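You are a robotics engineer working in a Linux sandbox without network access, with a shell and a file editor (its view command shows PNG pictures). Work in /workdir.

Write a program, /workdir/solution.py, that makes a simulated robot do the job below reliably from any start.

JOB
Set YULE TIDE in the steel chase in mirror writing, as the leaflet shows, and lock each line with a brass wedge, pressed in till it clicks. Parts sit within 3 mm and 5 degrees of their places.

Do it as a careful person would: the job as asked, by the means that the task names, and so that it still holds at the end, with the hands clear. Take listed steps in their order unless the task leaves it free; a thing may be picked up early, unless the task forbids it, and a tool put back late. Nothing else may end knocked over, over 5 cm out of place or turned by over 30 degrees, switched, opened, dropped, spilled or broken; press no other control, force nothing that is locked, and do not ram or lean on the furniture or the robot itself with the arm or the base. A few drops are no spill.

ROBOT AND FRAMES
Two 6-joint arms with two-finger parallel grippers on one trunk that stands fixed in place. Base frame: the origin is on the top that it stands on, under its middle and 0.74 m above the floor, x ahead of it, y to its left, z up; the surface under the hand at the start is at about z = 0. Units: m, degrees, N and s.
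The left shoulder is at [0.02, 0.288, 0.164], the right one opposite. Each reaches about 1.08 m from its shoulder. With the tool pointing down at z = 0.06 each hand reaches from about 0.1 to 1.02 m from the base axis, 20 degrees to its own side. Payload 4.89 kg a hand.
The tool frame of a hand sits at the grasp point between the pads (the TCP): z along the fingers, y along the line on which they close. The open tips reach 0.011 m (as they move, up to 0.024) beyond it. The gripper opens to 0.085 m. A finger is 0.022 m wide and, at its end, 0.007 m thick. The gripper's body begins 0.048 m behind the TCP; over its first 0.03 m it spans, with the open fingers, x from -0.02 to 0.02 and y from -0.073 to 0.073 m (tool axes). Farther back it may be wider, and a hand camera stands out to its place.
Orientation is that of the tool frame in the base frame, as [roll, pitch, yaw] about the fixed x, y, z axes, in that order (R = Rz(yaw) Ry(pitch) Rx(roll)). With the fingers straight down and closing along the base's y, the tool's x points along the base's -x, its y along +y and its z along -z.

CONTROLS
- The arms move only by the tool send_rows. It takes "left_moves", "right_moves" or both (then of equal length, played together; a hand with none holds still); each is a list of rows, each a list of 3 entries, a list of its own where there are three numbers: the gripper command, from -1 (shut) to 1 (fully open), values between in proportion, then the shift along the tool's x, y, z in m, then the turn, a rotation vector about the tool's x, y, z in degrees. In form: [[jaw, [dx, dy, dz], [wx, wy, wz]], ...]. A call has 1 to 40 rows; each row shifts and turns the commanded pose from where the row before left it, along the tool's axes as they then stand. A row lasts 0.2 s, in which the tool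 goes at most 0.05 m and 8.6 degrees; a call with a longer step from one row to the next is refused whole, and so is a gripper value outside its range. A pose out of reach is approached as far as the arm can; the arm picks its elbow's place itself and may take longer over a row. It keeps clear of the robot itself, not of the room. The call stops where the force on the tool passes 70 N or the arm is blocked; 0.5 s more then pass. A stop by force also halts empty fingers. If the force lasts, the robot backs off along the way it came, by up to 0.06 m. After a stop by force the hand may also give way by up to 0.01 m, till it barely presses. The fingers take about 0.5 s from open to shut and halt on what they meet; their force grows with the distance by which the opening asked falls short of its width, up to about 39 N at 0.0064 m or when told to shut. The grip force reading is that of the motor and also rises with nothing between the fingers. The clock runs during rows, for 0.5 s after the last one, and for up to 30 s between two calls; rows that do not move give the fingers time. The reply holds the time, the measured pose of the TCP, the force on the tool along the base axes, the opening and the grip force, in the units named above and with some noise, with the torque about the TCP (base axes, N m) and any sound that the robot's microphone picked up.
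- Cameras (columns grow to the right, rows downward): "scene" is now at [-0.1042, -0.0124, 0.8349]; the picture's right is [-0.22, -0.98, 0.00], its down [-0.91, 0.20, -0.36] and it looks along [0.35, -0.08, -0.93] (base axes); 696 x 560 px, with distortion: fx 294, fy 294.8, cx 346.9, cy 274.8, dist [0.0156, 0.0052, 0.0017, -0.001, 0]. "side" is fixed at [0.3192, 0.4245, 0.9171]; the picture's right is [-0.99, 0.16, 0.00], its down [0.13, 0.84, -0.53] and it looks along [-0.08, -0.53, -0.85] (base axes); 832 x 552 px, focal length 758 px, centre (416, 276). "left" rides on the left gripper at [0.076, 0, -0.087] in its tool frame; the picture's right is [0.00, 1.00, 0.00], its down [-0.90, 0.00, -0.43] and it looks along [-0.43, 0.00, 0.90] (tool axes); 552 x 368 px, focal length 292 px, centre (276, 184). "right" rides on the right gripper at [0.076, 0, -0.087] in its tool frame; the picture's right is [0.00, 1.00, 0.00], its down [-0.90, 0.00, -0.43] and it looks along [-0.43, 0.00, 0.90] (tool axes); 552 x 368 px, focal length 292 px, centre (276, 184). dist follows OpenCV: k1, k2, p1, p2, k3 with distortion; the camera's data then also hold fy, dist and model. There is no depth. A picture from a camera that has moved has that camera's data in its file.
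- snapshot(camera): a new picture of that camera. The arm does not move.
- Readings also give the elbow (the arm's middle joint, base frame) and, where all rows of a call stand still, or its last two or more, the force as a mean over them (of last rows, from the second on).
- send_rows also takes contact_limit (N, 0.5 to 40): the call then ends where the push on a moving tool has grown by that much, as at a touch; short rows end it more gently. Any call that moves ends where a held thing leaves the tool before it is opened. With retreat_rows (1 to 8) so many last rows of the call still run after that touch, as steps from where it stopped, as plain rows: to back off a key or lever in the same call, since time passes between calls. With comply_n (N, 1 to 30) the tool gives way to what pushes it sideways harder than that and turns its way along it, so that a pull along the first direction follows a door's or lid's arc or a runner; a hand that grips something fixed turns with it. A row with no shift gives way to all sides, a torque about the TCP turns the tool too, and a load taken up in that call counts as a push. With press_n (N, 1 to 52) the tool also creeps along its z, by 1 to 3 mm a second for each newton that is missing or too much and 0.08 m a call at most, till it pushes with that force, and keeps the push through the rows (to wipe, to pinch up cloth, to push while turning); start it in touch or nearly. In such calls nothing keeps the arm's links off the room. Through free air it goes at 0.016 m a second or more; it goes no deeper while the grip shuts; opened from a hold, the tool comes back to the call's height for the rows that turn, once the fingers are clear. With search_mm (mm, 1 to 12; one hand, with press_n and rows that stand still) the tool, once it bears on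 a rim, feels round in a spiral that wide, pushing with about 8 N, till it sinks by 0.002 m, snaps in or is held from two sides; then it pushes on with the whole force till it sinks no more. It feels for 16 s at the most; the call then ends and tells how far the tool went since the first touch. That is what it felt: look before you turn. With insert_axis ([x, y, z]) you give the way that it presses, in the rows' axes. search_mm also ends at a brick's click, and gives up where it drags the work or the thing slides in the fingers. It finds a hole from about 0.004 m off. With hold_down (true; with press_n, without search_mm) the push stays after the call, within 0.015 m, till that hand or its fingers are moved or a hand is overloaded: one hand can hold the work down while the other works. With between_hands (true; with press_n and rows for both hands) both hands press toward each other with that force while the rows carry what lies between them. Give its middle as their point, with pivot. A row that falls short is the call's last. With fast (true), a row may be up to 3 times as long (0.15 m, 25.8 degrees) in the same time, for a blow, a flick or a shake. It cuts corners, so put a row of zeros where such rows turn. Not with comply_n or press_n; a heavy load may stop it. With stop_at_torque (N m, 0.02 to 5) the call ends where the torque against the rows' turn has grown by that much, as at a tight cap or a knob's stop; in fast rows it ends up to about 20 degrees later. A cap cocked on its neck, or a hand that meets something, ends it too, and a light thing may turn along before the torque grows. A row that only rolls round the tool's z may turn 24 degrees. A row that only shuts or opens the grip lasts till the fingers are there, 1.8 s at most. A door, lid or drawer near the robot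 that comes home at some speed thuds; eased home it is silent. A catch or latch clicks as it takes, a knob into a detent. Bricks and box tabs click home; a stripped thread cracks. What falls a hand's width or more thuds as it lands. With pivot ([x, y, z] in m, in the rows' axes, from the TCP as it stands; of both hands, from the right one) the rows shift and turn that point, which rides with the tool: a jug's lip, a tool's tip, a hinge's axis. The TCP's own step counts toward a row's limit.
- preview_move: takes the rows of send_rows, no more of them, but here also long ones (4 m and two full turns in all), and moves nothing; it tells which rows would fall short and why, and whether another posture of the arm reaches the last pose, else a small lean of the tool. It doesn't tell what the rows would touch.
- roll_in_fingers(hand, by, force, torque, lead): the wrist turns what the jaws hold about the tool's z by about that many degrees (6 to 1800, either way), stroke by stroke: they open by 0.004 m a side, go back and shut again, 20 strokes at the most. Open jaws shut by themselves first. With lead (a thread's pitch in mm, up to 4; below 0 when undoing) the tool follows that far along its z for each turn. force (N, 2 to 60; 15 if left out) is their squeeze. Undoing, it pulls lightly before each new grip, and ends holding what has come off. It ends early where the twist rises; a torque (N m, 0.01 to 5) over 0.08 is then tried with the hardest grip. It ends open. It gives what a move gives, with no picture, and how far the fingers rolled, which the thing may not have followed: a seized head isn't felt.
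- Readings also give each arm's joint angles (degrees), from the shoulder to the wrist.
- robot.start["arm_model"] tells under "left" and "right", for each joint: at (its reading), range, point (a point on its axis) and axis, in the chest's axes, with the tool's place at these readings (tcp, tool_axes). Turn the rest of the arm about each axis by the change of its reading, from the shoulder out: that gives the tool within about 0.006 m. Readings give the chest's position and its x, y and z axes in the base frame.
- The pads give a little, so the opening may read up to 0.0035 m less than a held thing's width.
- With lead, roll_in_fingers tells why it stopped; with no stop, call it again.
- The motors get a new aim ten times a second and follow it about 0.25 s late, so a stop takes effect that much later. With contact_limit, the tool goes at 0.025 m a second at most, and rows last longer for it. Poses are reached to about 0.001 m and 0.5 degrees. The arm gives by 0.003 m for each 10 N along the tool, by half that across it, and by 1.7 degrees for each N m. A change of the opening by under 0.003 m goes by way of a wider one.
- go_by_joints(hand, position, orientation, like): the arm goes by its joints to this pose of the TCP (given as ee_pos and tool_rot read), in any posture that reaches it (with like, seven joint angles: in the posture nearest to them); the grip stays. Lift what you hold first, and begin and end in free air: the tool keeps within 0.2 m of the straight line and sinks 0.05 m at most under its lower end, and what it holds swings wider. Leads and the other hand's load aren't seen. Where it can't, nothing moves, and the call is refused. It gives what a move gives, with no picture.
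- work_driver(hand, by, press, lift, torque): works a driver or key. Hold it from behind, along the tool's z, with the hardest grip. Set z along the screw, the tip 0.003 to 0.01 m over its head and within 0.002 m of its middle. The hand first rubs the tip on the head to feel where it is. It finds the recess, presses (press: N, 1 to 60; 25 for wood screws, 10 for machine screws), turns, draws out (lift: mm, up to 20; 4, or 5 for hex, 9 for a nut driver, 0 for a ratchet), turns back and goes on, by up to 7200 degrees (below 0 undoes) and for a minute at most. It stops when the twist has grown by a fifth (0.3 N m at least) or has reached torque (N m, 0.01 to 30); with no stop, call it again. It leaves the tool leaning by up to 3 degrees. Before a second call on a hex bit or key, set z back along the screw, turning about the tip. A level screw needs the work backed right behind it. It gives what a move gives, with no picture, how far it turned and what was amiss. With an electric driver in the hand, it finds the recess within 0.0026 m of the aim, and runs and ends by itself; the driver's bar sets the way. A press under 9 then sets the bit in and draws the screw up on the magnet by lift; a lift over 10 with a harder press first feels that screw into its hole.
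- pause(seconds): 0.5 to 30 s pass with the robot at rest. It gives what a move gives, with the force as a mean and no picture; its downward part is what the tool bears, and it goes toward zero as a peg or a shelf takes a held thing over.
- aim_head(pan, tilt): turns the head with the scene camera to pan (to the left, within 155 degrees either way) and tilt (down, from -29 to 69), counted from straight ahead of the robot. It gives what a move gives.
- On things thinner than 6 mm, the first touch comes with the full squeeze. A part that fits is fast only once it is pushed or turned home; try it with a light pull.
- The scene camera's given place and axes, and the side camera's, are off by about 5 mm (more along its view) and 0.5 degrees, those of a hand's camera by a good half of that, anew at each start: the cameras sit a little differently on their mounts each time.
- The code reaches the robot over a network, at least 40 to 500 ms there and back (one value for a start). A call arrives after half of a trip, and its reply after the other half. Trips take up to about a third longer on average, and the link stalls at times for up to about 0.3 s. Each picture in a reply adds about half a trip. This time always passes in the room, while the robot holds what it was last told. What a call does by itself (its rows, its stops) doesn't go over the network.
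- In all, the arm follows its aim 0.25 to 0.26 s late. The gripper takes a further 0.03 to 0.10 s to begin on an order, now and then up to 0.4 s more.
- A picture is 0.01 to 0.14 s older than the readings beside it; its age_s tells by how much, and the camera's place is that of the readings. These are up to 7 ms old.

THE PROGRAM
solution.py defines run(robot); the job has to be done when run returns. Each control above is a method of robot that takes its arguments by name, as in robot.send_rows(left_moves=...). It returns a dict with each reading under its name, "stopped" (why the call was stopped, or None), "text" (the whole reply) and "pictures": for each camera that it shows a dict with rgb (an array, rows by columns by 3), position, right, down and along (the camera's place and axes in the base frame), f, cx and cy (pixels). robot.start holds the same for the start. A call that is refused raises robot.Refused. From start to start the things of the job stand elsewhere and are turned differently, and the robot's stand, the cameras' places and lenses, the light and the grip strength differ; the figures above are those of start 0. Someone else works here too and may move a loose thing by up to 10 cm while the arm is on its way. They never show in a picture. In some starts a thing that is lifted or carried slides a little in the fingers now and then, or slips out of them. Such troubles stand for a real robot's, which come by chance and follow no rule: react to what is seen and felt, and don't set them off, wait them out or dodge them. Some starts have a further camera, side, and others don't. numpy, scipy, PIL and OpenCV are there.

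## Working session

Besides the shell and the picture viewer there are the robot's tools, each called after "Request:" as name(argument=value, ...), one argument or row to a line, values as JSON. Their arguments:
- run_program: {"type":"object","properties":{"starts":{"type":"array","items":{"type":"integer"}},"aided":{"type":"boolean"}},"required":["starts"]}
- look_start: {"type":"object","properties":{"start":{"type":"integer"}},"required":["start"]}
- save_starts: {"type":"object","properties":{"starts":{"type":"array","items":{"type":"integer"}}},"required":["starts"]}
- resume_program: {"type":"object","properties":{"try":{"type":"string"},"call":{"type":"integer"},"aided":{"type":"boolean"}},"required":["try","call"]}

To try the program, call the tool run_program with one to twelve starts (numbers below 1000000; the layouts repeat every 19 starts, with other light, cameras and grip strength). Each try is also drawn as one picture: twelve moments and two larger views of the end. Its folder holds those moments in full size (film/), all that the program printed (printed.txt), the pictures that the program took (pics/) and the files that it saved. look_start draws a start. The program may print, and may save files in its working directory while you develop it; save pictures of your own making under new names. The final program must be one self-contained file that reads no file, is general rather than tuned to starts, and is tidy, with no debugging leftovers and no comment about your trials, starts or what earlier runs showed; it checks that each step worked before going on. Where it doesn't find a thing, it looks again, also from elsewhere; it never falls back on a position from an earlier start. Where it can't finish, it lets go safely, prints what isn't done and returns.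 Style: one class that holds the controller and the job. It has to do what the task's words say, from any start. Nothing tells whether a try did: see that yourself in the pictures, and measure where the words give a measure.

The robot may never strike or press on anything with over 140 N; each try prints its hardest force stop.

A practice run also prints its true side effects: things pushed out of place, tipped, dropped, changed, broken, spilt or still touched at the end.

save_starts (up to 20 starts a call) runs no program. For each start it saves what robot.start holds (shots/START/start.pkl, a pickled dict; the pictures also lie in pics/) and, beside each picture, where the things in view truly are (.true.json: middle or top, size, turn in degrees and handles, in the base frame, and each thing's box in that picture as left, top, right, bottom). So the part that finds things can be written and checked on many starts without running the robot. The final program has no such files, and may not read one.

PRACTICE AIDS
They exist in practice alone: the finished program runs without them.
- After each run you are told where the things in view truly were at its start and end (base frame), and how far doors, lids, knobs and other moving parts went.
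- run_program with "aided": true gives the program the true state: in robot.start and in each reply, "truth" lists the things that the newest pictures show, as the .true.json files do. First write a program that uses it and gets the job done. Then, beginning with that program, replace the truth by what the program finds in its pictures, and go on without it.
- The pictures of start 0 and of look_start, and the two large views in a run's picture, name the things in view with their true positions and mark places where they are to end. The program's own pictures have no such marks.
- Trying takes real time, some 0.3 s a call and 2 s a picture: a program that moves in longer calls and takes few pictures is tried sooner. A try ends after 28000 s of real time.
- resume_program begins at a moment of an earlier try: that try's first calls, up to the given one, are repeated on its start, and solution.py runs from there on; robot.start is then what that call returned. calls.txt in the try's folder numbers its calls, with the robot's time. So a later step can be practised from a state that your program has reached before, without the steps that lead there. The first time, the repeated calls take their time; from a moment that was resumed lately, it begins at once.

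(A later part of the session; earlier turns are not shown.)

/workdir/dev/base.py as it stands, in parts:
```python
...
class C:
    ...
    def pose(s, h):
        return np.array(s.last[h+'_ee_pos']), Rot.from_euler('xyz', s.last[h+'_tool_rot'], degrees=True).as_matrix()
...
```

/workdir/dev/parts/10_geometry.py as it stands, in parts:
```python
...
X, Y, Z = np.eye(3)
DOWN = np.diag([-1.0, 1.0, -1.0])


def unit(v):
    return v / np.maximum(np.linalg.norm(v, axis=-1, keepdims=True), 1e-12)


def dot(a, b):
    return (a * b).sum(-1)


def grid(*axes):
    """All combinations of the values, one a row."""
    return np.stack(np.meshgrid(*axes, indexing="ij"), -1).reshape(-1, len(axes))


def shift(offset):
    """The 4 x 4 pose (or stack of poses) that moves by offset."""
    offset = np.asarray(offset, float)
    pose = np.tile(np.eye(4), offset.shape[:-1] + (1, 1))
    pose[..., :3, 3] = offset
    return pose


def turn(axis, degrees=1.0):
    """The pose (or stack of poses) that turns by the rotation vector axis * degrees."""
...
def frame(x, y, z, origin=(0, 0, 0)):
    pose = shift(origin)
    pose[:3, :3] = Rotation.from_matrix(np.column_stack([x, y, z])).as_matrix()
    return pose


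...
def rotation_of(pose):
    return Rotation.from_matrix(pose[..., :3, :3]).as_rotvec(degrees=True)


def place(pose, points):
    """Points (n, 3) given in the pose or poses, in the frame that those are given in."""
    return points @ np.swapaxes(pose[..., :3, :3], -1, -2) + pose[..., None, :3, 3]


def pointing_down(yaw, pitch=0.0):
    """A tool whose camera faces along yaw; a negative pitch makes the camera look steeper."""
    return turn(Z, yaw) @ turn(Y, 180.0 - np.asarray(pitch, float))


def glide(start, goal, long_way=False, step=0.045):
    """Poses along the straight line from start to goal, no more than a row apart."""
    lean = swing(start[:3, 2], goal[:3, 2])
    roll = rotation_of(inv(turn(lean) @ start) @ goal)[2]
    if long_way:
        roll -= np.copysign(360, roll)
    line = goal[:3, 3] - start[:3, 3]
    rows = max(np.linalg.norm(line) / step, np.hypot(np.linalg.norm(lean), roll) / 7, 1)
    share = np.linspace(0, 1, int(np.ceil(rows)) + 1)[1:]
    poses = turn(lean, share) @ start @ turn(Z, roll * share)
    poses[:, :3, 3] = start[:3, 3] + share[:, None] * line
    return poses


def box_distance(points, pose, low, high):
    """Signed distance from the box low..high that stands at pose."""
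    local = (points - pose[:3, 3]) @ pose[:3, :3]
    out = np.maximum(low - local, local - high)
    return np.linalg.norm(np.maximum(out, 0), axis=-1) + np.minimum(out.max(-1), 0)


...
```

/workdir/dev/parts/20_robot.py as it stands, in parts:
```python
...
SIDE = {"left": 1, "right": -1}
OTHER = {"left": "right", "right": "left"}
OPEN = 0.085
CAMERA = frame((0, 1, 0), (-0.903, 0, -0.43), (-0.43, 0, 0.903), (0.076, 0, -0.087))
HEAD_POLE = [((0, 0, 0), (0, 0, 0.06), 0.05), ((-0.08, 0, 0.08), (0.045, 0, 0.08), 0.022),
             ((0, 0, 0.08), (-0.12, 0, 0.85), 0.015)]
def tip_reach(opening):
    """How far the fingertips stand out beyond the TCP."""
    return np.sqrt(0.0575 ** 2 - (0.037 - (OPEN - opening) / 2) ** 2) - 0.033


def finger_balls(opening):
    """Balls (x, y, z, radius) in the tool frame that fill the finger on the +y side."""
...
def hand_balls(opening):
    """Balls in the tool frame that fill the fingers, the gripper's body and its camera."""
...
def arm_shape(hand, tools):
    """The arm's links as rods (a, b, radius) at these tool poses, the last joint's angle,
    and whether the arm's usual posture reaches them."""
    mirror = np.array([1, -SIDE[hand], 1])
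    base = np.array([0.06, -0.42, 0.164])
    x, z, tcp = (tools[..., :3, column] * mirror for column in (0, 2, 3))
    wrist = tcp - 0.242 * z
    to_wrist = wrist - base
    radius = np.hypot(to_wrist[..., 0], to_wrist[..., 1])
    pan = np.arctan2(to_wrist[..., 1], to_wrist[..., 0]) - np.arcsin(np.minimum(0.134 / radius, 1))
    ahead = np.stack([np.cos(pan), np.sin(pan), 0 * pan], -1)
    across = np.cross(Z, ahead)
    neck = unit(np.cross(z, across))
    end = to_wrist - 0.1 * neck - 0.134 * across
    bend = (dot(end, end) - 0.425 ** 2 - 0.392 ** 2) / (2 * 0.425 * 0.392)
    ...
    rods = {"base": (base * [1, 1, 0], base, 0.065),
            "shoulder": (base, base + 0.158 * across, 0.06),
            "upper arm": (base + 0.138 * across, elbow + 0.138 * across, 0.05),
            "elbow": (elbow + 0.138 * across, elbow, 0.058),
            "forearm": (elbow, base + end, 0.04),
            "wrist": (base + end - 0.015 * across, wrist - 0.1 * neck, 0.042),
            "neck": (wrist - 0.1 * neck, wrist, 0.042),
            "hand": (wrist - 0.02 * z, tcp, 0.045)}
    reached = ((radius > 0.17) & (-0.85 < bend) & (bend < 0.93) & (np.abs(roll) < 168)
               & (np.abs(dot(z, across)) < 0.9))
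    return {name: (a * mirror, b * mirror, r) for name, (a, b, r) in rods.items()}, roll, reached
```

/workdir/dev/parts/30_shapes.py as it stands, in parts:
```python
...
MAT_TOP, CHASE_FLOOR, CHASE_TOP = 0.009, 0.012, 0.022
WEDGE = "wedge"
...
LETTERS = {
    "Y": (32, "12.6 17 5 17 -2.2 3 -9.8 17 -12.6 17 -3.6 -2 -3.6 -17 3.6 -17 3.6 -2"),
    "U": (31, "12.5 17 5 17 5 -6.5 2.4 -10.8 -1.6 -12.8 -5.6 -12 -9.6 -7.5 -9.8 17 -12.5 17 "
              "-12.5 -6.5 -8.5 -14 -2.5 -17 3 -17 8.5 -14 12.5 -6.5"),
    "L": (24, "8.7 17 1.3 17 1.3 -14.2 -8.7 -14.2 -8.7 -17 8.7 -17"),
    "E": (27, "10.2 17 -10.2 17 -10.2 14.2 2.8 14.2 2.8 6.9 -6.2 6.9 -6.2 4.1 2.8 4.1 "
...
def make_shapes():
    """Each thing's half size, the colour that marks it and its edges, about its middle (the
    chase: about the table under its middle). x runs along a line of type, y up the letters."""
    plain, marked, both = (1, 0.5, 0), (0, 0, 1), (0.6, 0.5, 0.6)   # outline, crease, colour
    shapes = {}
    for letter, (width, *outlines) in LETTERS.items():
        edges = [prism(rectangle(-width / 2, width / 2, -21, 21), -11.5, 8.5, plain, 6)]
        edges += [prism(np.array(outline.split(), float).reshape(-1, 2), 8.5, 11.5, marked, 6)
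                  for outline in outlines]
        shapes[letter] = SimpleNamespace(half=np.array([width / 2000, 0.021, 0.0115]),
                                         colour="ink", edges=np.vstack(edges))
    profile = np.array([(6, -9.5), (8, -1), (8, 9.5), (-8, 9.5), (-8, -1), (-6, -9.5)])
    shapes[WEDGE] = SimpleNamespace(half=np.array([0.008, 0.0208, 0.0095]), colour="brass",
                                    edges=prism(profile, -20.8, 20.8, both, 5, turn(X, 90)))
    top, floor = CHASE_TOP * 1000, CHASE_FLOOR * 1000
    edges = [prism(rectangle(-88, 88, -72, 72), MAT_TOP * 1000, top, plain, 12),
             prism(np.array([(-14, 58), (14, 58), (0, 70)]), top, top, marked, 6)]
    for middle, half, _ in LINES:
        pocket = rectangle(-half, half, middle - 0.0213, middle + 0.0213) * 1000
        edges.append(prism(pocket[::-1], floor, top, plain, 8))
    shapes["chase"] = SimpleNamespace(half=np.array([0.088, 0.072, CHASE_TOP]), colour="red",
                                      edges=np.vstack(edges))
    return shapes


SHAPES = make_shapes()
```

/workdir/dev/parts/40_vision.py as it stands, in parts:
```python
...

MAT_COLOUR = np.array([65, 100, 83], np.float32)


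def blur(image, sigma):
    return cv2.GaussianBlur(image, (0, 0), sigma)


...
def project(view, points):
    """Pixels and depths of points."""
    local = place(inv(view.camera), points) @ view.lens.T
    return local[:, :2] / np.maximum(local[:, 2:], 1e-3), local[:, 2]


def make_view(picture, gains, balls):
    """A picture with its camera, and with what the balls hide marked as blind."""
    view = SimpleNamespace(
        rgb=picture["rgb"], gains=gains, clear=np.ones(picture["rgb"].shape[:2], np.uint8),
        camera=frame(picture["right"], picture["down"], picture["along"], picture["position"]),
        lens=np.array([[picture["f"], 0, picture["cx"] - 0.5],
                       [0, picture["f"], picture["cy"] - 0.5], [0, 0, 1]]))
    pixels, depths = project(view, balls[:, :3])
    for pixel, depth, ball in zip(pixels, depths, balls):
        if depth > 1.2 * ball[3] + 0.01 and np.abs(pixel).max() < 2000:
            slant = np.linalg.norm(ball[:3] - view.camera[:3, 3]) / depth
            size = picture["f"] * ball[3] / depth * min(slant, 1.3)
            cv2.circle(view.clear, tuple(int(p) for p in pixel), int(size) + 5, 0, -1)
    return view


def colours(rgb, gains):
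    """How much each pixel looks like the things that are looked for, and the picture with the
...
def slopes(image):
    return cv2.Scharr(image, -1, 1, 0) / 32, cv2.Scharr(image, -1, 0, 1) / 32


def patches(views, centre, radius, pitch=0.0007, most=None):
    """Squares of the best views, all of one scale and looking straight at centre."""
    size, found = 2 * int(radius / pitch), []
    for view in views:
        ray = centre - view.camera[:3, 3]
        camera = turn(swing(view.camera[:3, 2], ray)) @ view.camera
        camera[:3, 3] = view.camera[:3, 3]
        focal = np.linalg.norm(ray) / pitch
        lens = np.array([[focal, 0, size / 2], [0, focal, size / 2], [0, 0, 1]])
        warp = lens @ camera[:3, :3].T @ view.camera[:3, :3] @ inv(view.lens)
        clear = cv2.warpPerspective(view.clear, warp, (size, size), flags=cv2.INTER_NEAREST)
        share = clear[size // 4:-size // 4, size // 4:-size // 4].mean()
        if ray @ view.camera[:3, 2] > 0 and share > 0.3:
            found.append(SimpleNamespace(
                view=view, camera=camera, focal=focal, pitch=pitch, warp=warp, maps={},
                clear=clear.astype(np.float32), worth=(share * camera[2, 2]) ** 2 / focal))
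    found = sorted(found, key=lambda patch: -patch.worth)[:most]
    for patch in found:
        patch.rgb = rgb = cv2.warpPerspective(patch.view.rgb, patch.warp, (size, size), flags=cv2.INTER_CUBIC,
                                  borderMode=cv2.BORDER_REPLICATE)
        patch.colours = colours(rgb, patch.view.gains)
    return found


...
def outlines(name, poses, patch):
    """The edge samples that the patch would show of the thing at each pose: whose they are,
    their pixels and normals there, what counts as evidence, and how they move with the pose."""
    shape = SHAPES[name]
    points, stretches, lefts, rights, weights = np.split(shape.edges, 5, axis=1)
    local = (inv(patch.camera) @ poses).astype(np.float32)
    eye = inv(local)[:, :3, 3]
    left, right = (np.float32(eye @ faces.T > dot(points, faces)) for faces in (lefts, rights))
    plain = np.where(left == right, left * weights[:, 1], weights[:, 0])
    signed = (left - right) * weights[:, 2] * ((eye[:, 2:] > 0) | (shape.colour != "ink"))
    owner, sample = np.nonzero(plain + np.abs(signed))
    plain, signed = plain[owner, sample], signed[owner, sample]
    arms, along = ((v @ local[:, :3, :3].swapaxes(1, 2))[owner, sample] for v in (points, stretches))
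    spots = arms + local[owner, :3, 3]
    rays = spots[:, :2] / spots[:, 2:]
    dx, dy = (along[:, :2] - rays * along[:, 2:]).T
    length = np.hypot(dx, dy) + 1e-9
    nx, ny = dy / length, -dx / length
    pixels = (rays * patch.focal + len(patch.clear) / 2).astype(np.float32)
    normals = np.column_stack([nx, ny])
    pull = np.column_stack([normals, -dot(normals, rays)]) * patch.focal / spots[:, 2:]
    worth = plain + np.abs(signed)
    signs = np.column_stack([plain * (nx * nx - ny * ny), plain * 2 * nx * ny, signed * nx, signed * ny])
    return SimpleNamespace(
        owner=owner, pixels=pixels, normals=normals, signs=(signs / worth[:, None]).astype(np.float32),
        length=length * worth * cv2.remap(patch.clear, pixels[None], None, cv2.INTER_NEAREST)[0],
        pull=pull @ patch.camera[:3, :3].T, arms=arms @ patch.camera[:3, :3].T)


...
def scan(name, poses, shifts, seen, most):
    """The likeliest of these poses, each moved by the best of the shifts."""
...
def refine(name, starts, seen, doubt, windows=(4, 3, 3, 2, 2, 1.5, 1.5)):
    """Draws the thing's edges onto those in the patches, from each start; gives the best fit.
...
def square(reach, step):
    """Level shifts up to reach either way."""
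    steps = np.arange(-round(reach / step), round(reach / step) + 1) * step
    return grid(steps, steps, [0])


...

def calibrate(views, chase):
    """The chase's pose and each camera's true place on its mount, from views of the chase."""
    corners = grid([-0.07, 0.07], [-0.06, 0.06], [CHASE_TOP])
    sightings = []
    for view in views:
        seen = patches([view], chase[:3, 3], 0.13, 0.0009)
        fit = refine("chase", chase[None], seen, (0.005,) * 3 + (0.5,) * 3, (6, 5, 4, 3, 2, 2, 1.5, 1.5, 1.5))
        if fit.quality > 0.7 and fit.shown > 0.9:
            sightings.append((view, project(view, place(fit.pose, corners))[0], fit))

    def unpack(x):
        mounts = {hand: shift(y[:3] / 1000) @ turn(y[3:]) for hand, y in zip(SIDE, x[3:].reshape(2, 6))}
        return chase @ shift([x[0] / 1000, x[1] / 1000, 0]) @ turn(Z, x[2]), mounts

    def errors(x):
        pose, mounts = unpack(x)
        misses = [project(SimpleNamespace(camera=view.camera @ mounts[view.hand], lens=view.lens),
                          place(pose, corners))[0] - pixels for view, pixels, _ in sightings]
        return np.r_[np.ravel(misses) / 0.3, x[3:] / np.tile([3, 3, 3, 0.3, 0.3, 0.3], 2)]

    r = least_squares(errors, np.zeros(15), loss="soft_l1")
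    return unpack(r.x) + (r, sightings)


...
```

```bash
cd /workdir/dev; mkdir -p old; cp -r parts old/parts_v0
cat > parts/00_head.py <<'EOF'
"""Sets YULE TIDE in the chase in mirror writing and locks each line with a brass wedge."""

import re
from itertools import product
from types import SimpleNamespace

import cv2
import numpy as np
from numpy.linalg import inv, norm
from scipy.optimize import least_squares
from scipy.spatial.transform import Rotation
EOF
python - <<'EOF'
import re
p='/workdir/dev/parts/10_geometry.py'; s=open(p).read()
s=s.replace("DOWN = np.diag([-1.0, 1.0, -1.0])\n","").replace("np.linalg.norm","norm")
s=s.replace("def glide(start, goal, long_way=False, step=0.045):","def glide(start, goal, step=0.03, long_way=False):")
s=s.replace('''def place(pose, points):''','''def tilt_of(pose):
    """The angle between the pose's z axis and straight up."""
    return np.degrees(np.arccos(np.clip(pose[..., 2, 2], -1, 1)))


def difference(a, b):
    """How far two poses are apart, in m and in degrees."""
    return norm(a[..., :3, 3] - b[..., :3, 3], axis=-1), norm(rotation_of(inv(a) @ b), axis=-1)


def place(pose, points):''')
s=s.replace('''def pointing_down(''','''def place_balls(pose, balls):
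    """Likewise for balls (x, y, z, radius)."""
    middles = place(pose, balls[:, :3])
    return np.concatenate([middles, 0 * middles[..., :1] + balls[:, 3:]], -1)


def pointing_down(''')
s=s[:s.index("def box_distance")]+'''def box_distance(points, pose, half):
    """Signed distance of points from the box of this half size about pose."""
    out = np.abs((points - pose[:3, 3]) @ pose[:3, :3]) - half
    return norm(np.maximum(out, 0), axis=-1) + np.minimum(out.max(-1), 0)


def rod_balls(rods, count=6):
    """Balls (..., n, 4) that fill rods (a, b, radius)."""
    middles = [np.linspace(*np.broadcast_arrays(a, b), count, axis=-2) for a, b, _ in rods]
    return np.concatenate([np.concatenate([m, 0 * m[..., :1] + rod[2]], -1)
                           for m, rod in zip(middles, rods)], -2)


def rod_gap(balls, rods):
    """The least gap between balls (..., n, 4) and rods."""
    gaps = []
    for a, b, radius in rods:
        along, offset = np.subtract(b, a)[..., None, :], balls[..., :3] - np.array(a)[..., None, :]
        share = np.clip(dot(offset, along) / dot(along, along), 0, 1)
        gaps.append(norm(offset - share[..., None] * along, axis=-1) - balls[..., 3] - radius)
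    return np.min(gaps, axis=(0, -1))
'''
open(p,'w').write(s)
p='/workdir/dev/parts/20_robot.py'; s=open(p).read()
s=s.replace('''    """The arm's links as rods (a, b, radius) at these tool poses, the last joint's angle,
    and whether the arm's usual posture reaches them."""''','''    """The arm's links as rods (a, b, radius) at these tool poses, the last joint's angle,
    and how well the arm's usual posture reaches them (below 0: it doesn't)."""''')
s=s.replace('''    mirror = np.array([1, -SIDE[hand], 1])
    base = np.array([0.06, -0.42, 0.164])
    x, z, tcp = (tools[..., :3, column] * mirror for column in (0, 2, 3))
''','''    mirror = np.array([1, -SIDE[hand], 1])
    x, z, tcp = (tools[..., :3, column] * mirror for column in (0, 2, 3))
    base = RIGHT_BASE + 0 * tcp
''')
s=s.replace("OPEN = 0.085\n","OPEN = 0.085\nRIGHT_BASE = np.array([0.06, -0.42, 0.164])\n")
s=s[:s.index("    reached = ")]+'''    slack = np.min([radius - 0.17, (bend + 0.85) / 5, (0.93 - bend) / 5, (168 - np.abs(roll)) / 500,
                    (0.9 - np.abs(dot(z, across))) / 5], axis=0)
    return {name: (a * mirror, b * mirror, r) for name, (a, b, r) in rods.items()}, roll, slack


def robot_balls(tools, openings, eye):
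    """Balls that fill all of the robot that the camera of one hand may see."""
    balls = [rod_balls(HEAD_POLE, 30)]
    for hand, tool in tools.items():
        *rods, _ = arm_shape(hand, tool)[0].values()
        balls += [rod_balls(rods, 12),
                  place_balls(tool, hand_balls(openings[hand])[:-5 if hand == eye else None])]
    return np.vstack(balls)
'''
open(p,'w').write(s)
EOF
grep -n "np.linalg" parts/*.py | head -20
```

```text
parts/30_shapes.py:48:        count = int(np.ceil(np.linalg.norm(side) / spacing))
parts/40_vision.py:44:            slant = np.linalg.norm(ball[:3] - view.camera[:3, 3]) / depth
parts/40_vision.py:81:        focal = np.linalg.norm(ray) / pitch
parts/40_vision.py:188:        moves = moves + np.linalg.solve(stiffness, force[..., None])[..., 0]
parts/50_room.py:40:        slant = np.linalg.norm(MAP_POINTS[..., :2] - eye[:2], axis=-1) / eye[2]
parts/50_room.py:78:        corners[np.linalg.norm(MAP_POINTS[..., :2] - spot[:2], axis=-1) < 0.015] = 0
```

```bash
cd /workdir/dev
python - <<'EOF'
p='/workdir/dev/parts/30_shapes.py'; s=open(p).read()
s=s.replace("np.linalg.norm","norm")
s=s.replace('''    """Each thing's half size, the colour that marks it and its edges, about its middle (the
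    chase: about the table under its middle). x runs along a line of type, y up the letters."""''','''    """Each thing's half size, its body's top, the colour that marks it and its edges, about its
    middle (the chase: about the table under it). x runs along a line of type, y up the letters."""''')
s=s.replace('''        shapes[letter] = SimpleNamespace(half=np.array([width / 2000, 0.021, 0.0115]),
''','''        shapes[letter] = SimpleNamespace(half=np.array([width / 2000, 0.021, 0.0115]), top=0.0085,
''')
s=s.replace('''    shapes[WEDGE] = SimpleNamespace(half=np.array([0.008, 0.0208, 0.0095]), colour="brass",
''','''    shapes[WEDGE] = SimpleNamespace(half=np.array([0.008, 0.0208, 0.0095]), top=0.0095, colour="brass",
''')
s=s.replace('''SHAPES = make_shapes()
''','''def make_slots(middle, half, names):
    """Where the parts of a line belong in the chase."""
    slots, right = [], half
    for name in names:
        width, _, height = SHAPES[name].half
        x = width - half if name == WEDGE else right - width
        slots.append(SimpleNamespace(name=name, pose=shift([x, middle, CHASE_FLOOR + height]), filled=False))
        right -= 2 * width
    return slots


def likenesses(name):
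    """The turns that leave the thing looking the same."""
    return turn(Z, [0, 180] if name in ("I", WEDGE) else [0])


def depth_below(name, pose):
    """How far the thing reaches below its middle."""
    return np.abs(pose[..., 2, :3]) @ SHAPES[name].half


SHAPES = make_shapes()
UPRIGHT = [np.eye(4)]
FALLEN = [turn(Y, 90), turn(Y, -90), turn(Y, 180), turn(X, 90), turn(X, -90)]
''')
open(p,'w').write(s)

p='/workdir/dev/parts/40_vision.py'; s=open(p).read()
s=s.replace("np.linalg.norm","norm")
s=s.replace('''MAT_COLOUR = np.array([65, 100, 83], np.float32)
''','''MAT_COLOUR = np.array([65, 100, 83], np.float32)
LYING_FLAT = (0.004, 0.004, 0, 0, 0, 8)
LYING_ANYHOW = (0.004, 0.004, 0.003, 8, 8, 8)
WIDE_SEARCH = (6, 5, 4, 3, 2, 2, 1.5, 1.5, 1.5)
''')
a=s.index("def make_view"); b=s.index("    pixels, depths = project(view, balls")
s=s[:a]+'''def make_view(picture, hand, mount, gains, balls):
    """A picture with its camera, and with what the balls hide marked as blind."""
    view = SimpleNamespace(
        rgb=picture["rgb"], hand=hand, gains=gains, clear=np.ones(picture["rgb"].shape[:2], np.uint8),
        camera=frame(picture["right"], picture["down"], picture["along"], picture["position"]) @ mount,
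        lens=np.array([[picture["f"], 0, picture["cx"] - 0.5],
                       [0, picture["f"], picture["cy"] - 0.5], [0, 0, 1]]))
'''+s[b:]
s=s.replace('''def patches(views, centre, radius, pitch=0.0007, most=None):
    """Squares of the best views, all of one scale and looking straight at centre."""''','''def patches(views, centre, radius, pitch=0.0007, most=None, floor=-1):
    """Squares of the best views, all of one scale and looking straight at centre. Edges that lie
    below floor are taken to be hidden in them."""''')
s=s.replace("view=view, camera=camera, focal=focal, pitch=pitch, warp=warp, maps={},","view=view, camera=camera, focal=focal, pitch=pitch, warp=warp, floor=floor, maps={},")
s=s.replace('''        patch.rgb = rgb = cv2.warpPerspective(patch.view.rgb''','''        rgb = cv2.warpPerspective(patch.view.rgb''')
s=s.replace('''    owner, sample = np.nonzero(plain + np.abs(signed))
''','''    above = poses[:, 2, :3] @ points.T + poses[:, 2, 3:] > patch.floor
    owner, sample = np.nonzero((plain + np.abs(signed)) * above)
''')
a=s.index("def calibrate")
s=s[:a]+'''def calibrate(views, chase):
    """The chase's pose and each camera's true place on its mount, from views of the chase."""
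    corners = grid([-0.07, 0.07], [-0.06, 0.06], [CHASE_TOP])
    sightings = []
    for view in views:
        seen = patches([view], chase[:3, 3], 0.13, 0.0009)
        fit = refine("chase", chase[None], seen, (0.005,) * 3 + (0.5,) * 3, WIDE_SEARCH)
        if fit.quality > 0.7 and fit.shown > 0.9:
            sightings.append((view, project(view, place(fit.pose, corners))[0]))

    def unpack(x):
        mounts = {hand: shift(y[:3] / 1000) @ turn(y[3:]) for hand, y in zip(SIDE, x[3:].reshape(2, 6))}
        return chase @ shift([x[0] / 1000, x[1] / 1000, 0]) @ turn(Z, x[2]), mounts

    def errors(x):
        pose, mounts = unpack(x)
        misses = [project(SimpleNamespace(camera=view.camera @ mounts[view.hand], lens=view.lens),
                          place(pose, corners))[0] - pixels for view, pixels in sightings]
        return np.r_[np.ravel(misses) / 0.3, x[3:] / np.tile([3, 3, 3, 0.3, 0.3, 0.3], 2)]

    return unpack(least_squares(errors, np.zeros(15), loss="soft_l1").x)
'''
open(p,'w').write(s)
EOF
cat > parts/50_room.py <<'EOF'


# ---------------------------------------------------------------- the room

CELL = 0.003
MAP_X, MAP_Y = np.arange(-0.09, 0.87, CELL), np.arange(-0.78, 0.78, CELL)
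MAP_POINTS = grid(MAP_X, MAP_Y, [0]).reshape(len(MAP_X), len(MAP_Y), 3)
LEVELS = np.arange(0.045, 0.275, 0.015, dtype=np.float32)
# Before the room is mapped, the arms stay over the highest level and close to the robot.
UNKNOWN_ROOM = SimpleNamespace(spans=np.zeros(MAP_POINTS.shape[:2] + LEVELS.shape, np.float32),
                               low=np.array([-1, -0.52]), high=np.array([0.62, 0.52]))


def disc(radius):
    return cv2.getStructuringElement(cv2.MORPH_ELLIPSE, (2 * radius + 1,) * 2)


def without_specks(mask, least):
    _, labels, boxes, _ = cv2.connectedComponentsWithStats(mask.astype(np.uint8))
    return mask & (boxes[:, 4] > least)[labels]


def on_map(view, image, height):
    """An image of the view as it falls on the map at this height."""
    plane = np.array([[0, CELL, MAP_X[0]], [CELL, 0, MAP_Y[0]], [0, 0, height], [0, 0, 1]])
    warp = view.lens @ inv(view.camera)[:3] @ plane
    ahead = np.add.outer(np.arange(len(MAP_X)) * warp[2, 1], np.arange(len(MAP_Y)) * warp[2, 0])
    return (ahead > 0.03 - warp[2, 2]) * cv2.warpPerspective(
        image.astype(np.float32), warp, ahead.shape[::-1], flags=cv2.INTER_LINEAR | cv2.WARP_INVERSE_MAP)


def map_room(views, chase):
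    """The mat; how far each spot is from what may reach each level (all space counts as taken
    unless the table or the mat shows through it); how far the ground was seen to go before any
    wall; and how much each spot looks like a small thing with corners."""
    free = np.zeros(LEVELS.shape + MAP_POINTS.shape[:2], bool)
    bare, green, corners, weight = np.zeros((4,) + free.shape[1:])
    for view in views:
        seen, eye = colours(view.rgb, view.gains), view.camera[:3, 3]
        ground = cv2.morphologyEx(seen.ground.astype(np.uint8), cv2.MORPH_CLOSE, disc(1))
        ground = without_specks(cv2.morphologyEx(ground, cv2.MORPH_OPEN, disc(2)) * view.clear > 0, 5000)
        for level, height in zip(free, LEVELS):
            level |= on_map(view, ground, height) > 0.9
        slant = norm(MAP_POINTS[..., :2] - eye[:2], axis=-1) / eye[2]
        bare += (on_map(view, ground, 0) > 0.9) & (slant < 0.7)
        green += on_map(view, (seen.mat - 0.3) * view.clear, MAT_TOP)
        near_ground = cv2.morphologyEx(ground.astype(np.uint8), cv2.MORPH_CLOSE, disc(9)) * view.clear
        gx, gy = slopes(blur(seen.picture, 0.7))
        scale = cv2.erode(near_ground, disc(2)) / ((gx ** 2 + gy ** 2).sum(-1) + 0.03 ** 2)
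        width = 0.007 * view.lens[0, 0] / eye[2]
        xx, xy, yy = (blur(g.sum(-1) * scale, width) for g in (gx * gx, gx * gy, gy * gy))
        trust = cv2.erode(near_ground, disc(3), borderValue=0) / eye[2] ** 2
        corners += on_map(view, (xx + yy - np.hypot(xx - yy, 2 * xy)) * width * trust, 0.022) * (slant < 1)
        weight += on_map(view, trust, 0.022) * (slant < 1)
    free[-1] = True
    beside_chase = box_distance(MAP_POINTS, chase, SHAPES["chase"].half)
    taken = without_specks((bare == 0) & (beside_chase > 0.015), 100)
    taken = cv2.morphologyEx(taken.astype(np.uint8), cv2.MORPH_CLOSE, np.ones((15, 15)))
    (x, y), size, angle = cv2.minAreaRect(MAP_POINTS[without_specks(green > 0, 2000), :2].astype(np.float32))
    mat = SimpleNamespace(pose=shift([x, y, 0]) @ turn(Z, angle), half=np.r_[np.add(size, CELL) / 2, MAT_TOP])
    x, y = MAP_POINTS[..., 0], np.abs(MAP_POINTS[..., 1])
    robot = (np.hypot(x - RIGHT_BASE[0], y + RIGHT_BASE[1]) < 0.13) | (np.hypot(x, y) < 0.1) | (x < 0.03)
    heights = taken * ~robot * LEVELS[free.argmax(0)]
    ground = MAP_POINTS[without_specks(bare > 0, 2000), :2]
    return SimpleNamespace(
        spans=CELL * np.dstack([cv2.distanceTransform(np.uint8(heights < level), cv2.DIST_L2, 5)
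                                for level in LEVELS]),
        low=np.minimum(UNKNOWN_ROOM.low, ground.min(0) + 0.04),
        high=np.maximum(UNKNOWN_ROOM.high, ground.max(0) - 0.04),
        mat=mat, corners=corners / (weight + 2) * (1 - taken) * (beside_chase > 0.002)
        * (box_distance(MAP_POINTS, mat.pose, mat.half) < 0.22))


def room_distance(room, points):
    """Distance of points from the walls and from the large things on the table."""
    cells = np.rint((points[..., :2] - MAP_POINTS[0, 0, :2]) / CELL).astype(int)
    cells = np.clip(cells, 0, np.subtract(MAP_POINTS.shape[:2], 1))
    over = np.maximum(points[..., 2:].astype(np.float32) - LEVELS, 0)
    things = np.sqrt((room.spans[cells[..., 0], cells[..., 1]] ** 2 + over ** 2).min(-1))
    return np.minimum(things, wall_distance(room, points))


def wall_distance(room, points):
    return np.minimum(points[..., :2] - room.low, room.high - points[..., :2]).min(-1)


def supports(spot, mat, chase):
    """How a thing may lie at a spot, as (slope, level, doubt): flat on the table, the mat or the
    chase, askew across the edge of either, or half in a pocket."""
    found, edges = [], []
    for pose, half, level in ((mat.pose, mat.half, 0.007), (chase, SHAPES["chase"].half, 0.017)):
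        edge, *beside = box_distance(spot + 1e-4 * np.array([0 * X, X, Y]), pose, half + Z)
        edges.append(edge)
        if -0.012 < edge < 0.03:
            found.append((turn(unit(np.cross(Z, [*(beside - edge), 0])), 20), level, LYING_ANYHOW))
    levels = {0: edges[0] > -0.003, MAT_TOP: edges[0] < 0.012 and edges[1] > -0.003,
              CHASE_TOP: edges[1] < 0.012, CHASE_FLOOR: edges[1] < -0.015}
    found += [(np.eye(4), level, LYING_FLAT) for level, possible in levels.items() if possible]
    if edges[1] < -0.005:
        found += [(turn(chase[:3, :3] @ axis, 18), 0.021, LYING_ANYHOW) for axis in (X, -X, Y, -Y)]
    return found


def recognise(spot, seen, supports, names, attitudes):
    """Fits of these things, lying in these attitudes near a spot."""
    trials, fits = [], []
    for name, attitude, (slope, level, doubt) in product(names, attitudes, supports):
        middle = shift([*spot[:2], level + depth_below(name, attitude)])
        poses = middle @ slope @ turn(Z, np.arange(0, 360, 12)) @ attitude
        starts, merits = scan(name, poses, square(0.018, 0.0036), seen[:2], 4)
        trials.append((merits[0], name, starts, doubt))
    for _, name, starts, doubt in sorted(trials, key=lambda trial: -trial[0])[:10]:
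        fits.append(refine(name, starts, seen, doubt))
        fits[-1].doubt = doubt
        fits[-1].merit *= 1 if doubt is LYING_FLAT else 0.9
    return fits


def best_of(fits):
    """The best fit, with the odds of each name against its own."""
    fits = sorted(fits, key=lambda fit: fit.merit)
    fits[-1].odds = {fit.name: fit.merit / max(fits[-1].merit, 1e-6) for fit in fits}
    return fits[-1]


def overlap(part, other):
    return box_distance(part.pose[:3, 3], other.pose, SHAPES[other.name].half) < 0.005


def find_parts(views, room, chase, wanted):
    """The blocks and wedges that show in the views; wanted ones may have fallen over."""
    corners, sites, missing = room.corners.copy(), [], list(wanted)
    while (smooth := blur(corners, 3.5)).max() > 0.7 and len(sites) < 45:
        spot = MAP_POINTS[np.unravel_index(smooth.argmax(), smooth.shape)] + 0.02 * Z
        site = spot, patches(views, spot, 0.055, most=4), supports(spot, room.mat, chase)
        fits = recognise(*site, [*LETTERS, WEDGE], UPRIGHT)
        fit = best_of(fits)
        firm = fit.quality > 0.62 and fit.name != WEDGE
        sites.append((None if firm else site, fits))
        corners[norm(MAP_POINTS[..., :2] - spot[:2], axis=-1) < 0.015] = 0
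        if fit.quality > 0.45:
            corners[box_distance(MAP_POINTS + fit.pose[2, 3] * Z, fit.pose, SHAPES[fit.name].half) < 0.012] = 0
        if firm and fit.name in missing:
            missing.remove(fit.name)
    found = [best_of(fits + (recognise(*site, sorted(set(missing)), FALLEN) if site else []))
             for site, fits in sites]
    parts = []
    for fit in sorted(found, key=lambda fit: -fit.merit):
        if fit.quality > 0.45 and not any(overlap(fit, part) for part in parts):
            parts.append(fit)
    return parts
EOF
cat > parts/55_grasps.py <<'EOF'


# ---------------------------------------------------------------- grasps

HOVER = 0.07
MOST_LEAN = 62
# How a part may be laid down, each with the number of grasps that it then takes to set it.
RESTS = list(zip((1, 2, 2, 3, 3, 3), UPRIGHT + FALLEN))


def lean_of(tools):
    return 180 - tilt_of(tools)


def gripping_balls(width, opening):
    """Balls that fill the hand as it shuts from opening to width, with room to spare at the back."""
    balls = np.vstack([hand_balls(opening), finger_balls(width), finger_balls(width) * [1, -1, 1, 1]])
    balls[:, 3] += 0.05 * np.maximum(-balls[:, 2], 0)
    return balls


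def backed_off(tools):
    """Poses from which the fingers come down on a part without brushing it."""
    across = tools[..., :3, 1]
    return shift(HOVER * unit(Z - across * across[..., 2:])) @ tools


def setting_grasps(name):
    """The tool poses, in the part's frame, with which it can be set: across its length, clear of
    the chase's rim and of the block to its right."""
    shape = SHAPES[name]
    tcp = [min(0, shape.half[0] - 0.013), 0, shape.top - 0.0075 + tip_reach(2 * shape.half[1])]
    return shift(tcp) @ pointing_down([0, 180])


def shifting_grasps(name, axis):
    """Tool poses, in the part's frame, that shut along this axis of it, and the share of a full
    hold that the pads get there."""
    shape, closing, other = SHAPES[name], np.eye(3)[axis], np.eye(3)[axis - 1]
    pitch, roll, aside, deep = grid(np.arange(0, 360, 10), [0, 180], np.arange(-2, 3) * 0.004,
                                    np.arange(-3, 3) * 0.003).T
    tips = (frame(np.cross(closing, other), closing, other) @ turn(Y, pitch) @ turn(Z, roll)
            @ shift(np.column_stack([aside, 0 * aside, deep])))
    pad = place(tips, grid(np.linspace(-0.009, 0.009, 7), [0], -np.arange(0.001, 0.024, 0.002)))
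    touching = (np.abs(pad) < shape.half).all(-1) & (pad[..., 2] < shape.top)
    return tips @ shift(-tip_reach(2 * shape.half[axis]) * Z), np.minimum(touching.sum(1) / 36, 1)


def resting_costs(name, grasps, balls):
    """What it costs to lay the part down from each grasp, in the best attitude that this allows."""
    costs = []
    for steps, attitude in RESTS:
        tools = shift(depth_below(name, attitude) * Z) @ attitude @ grasps
        gaps = (tools[:, 2, :3] @ balls[:, :3].T + tools[:, 2, 3:] - balls[:, 3]).min(1)
        possible = (gaps > 0.002) & (lean_of(tools) < MOST_LEAN)
        costs.append(np.where(possible, 10 * steps + (lean_of(tools) / 60) ** 2, np.inf))
    return np.min(costs, 0)


def tightness(gaps, ample):
    """A cost that grows as a gap gets narrower than ample."""
    return np.where(gaps > 0, 2 * np.maximum(1 - gaps / ample, 0), np.inf)
EOF
```

```text
(no output)
```

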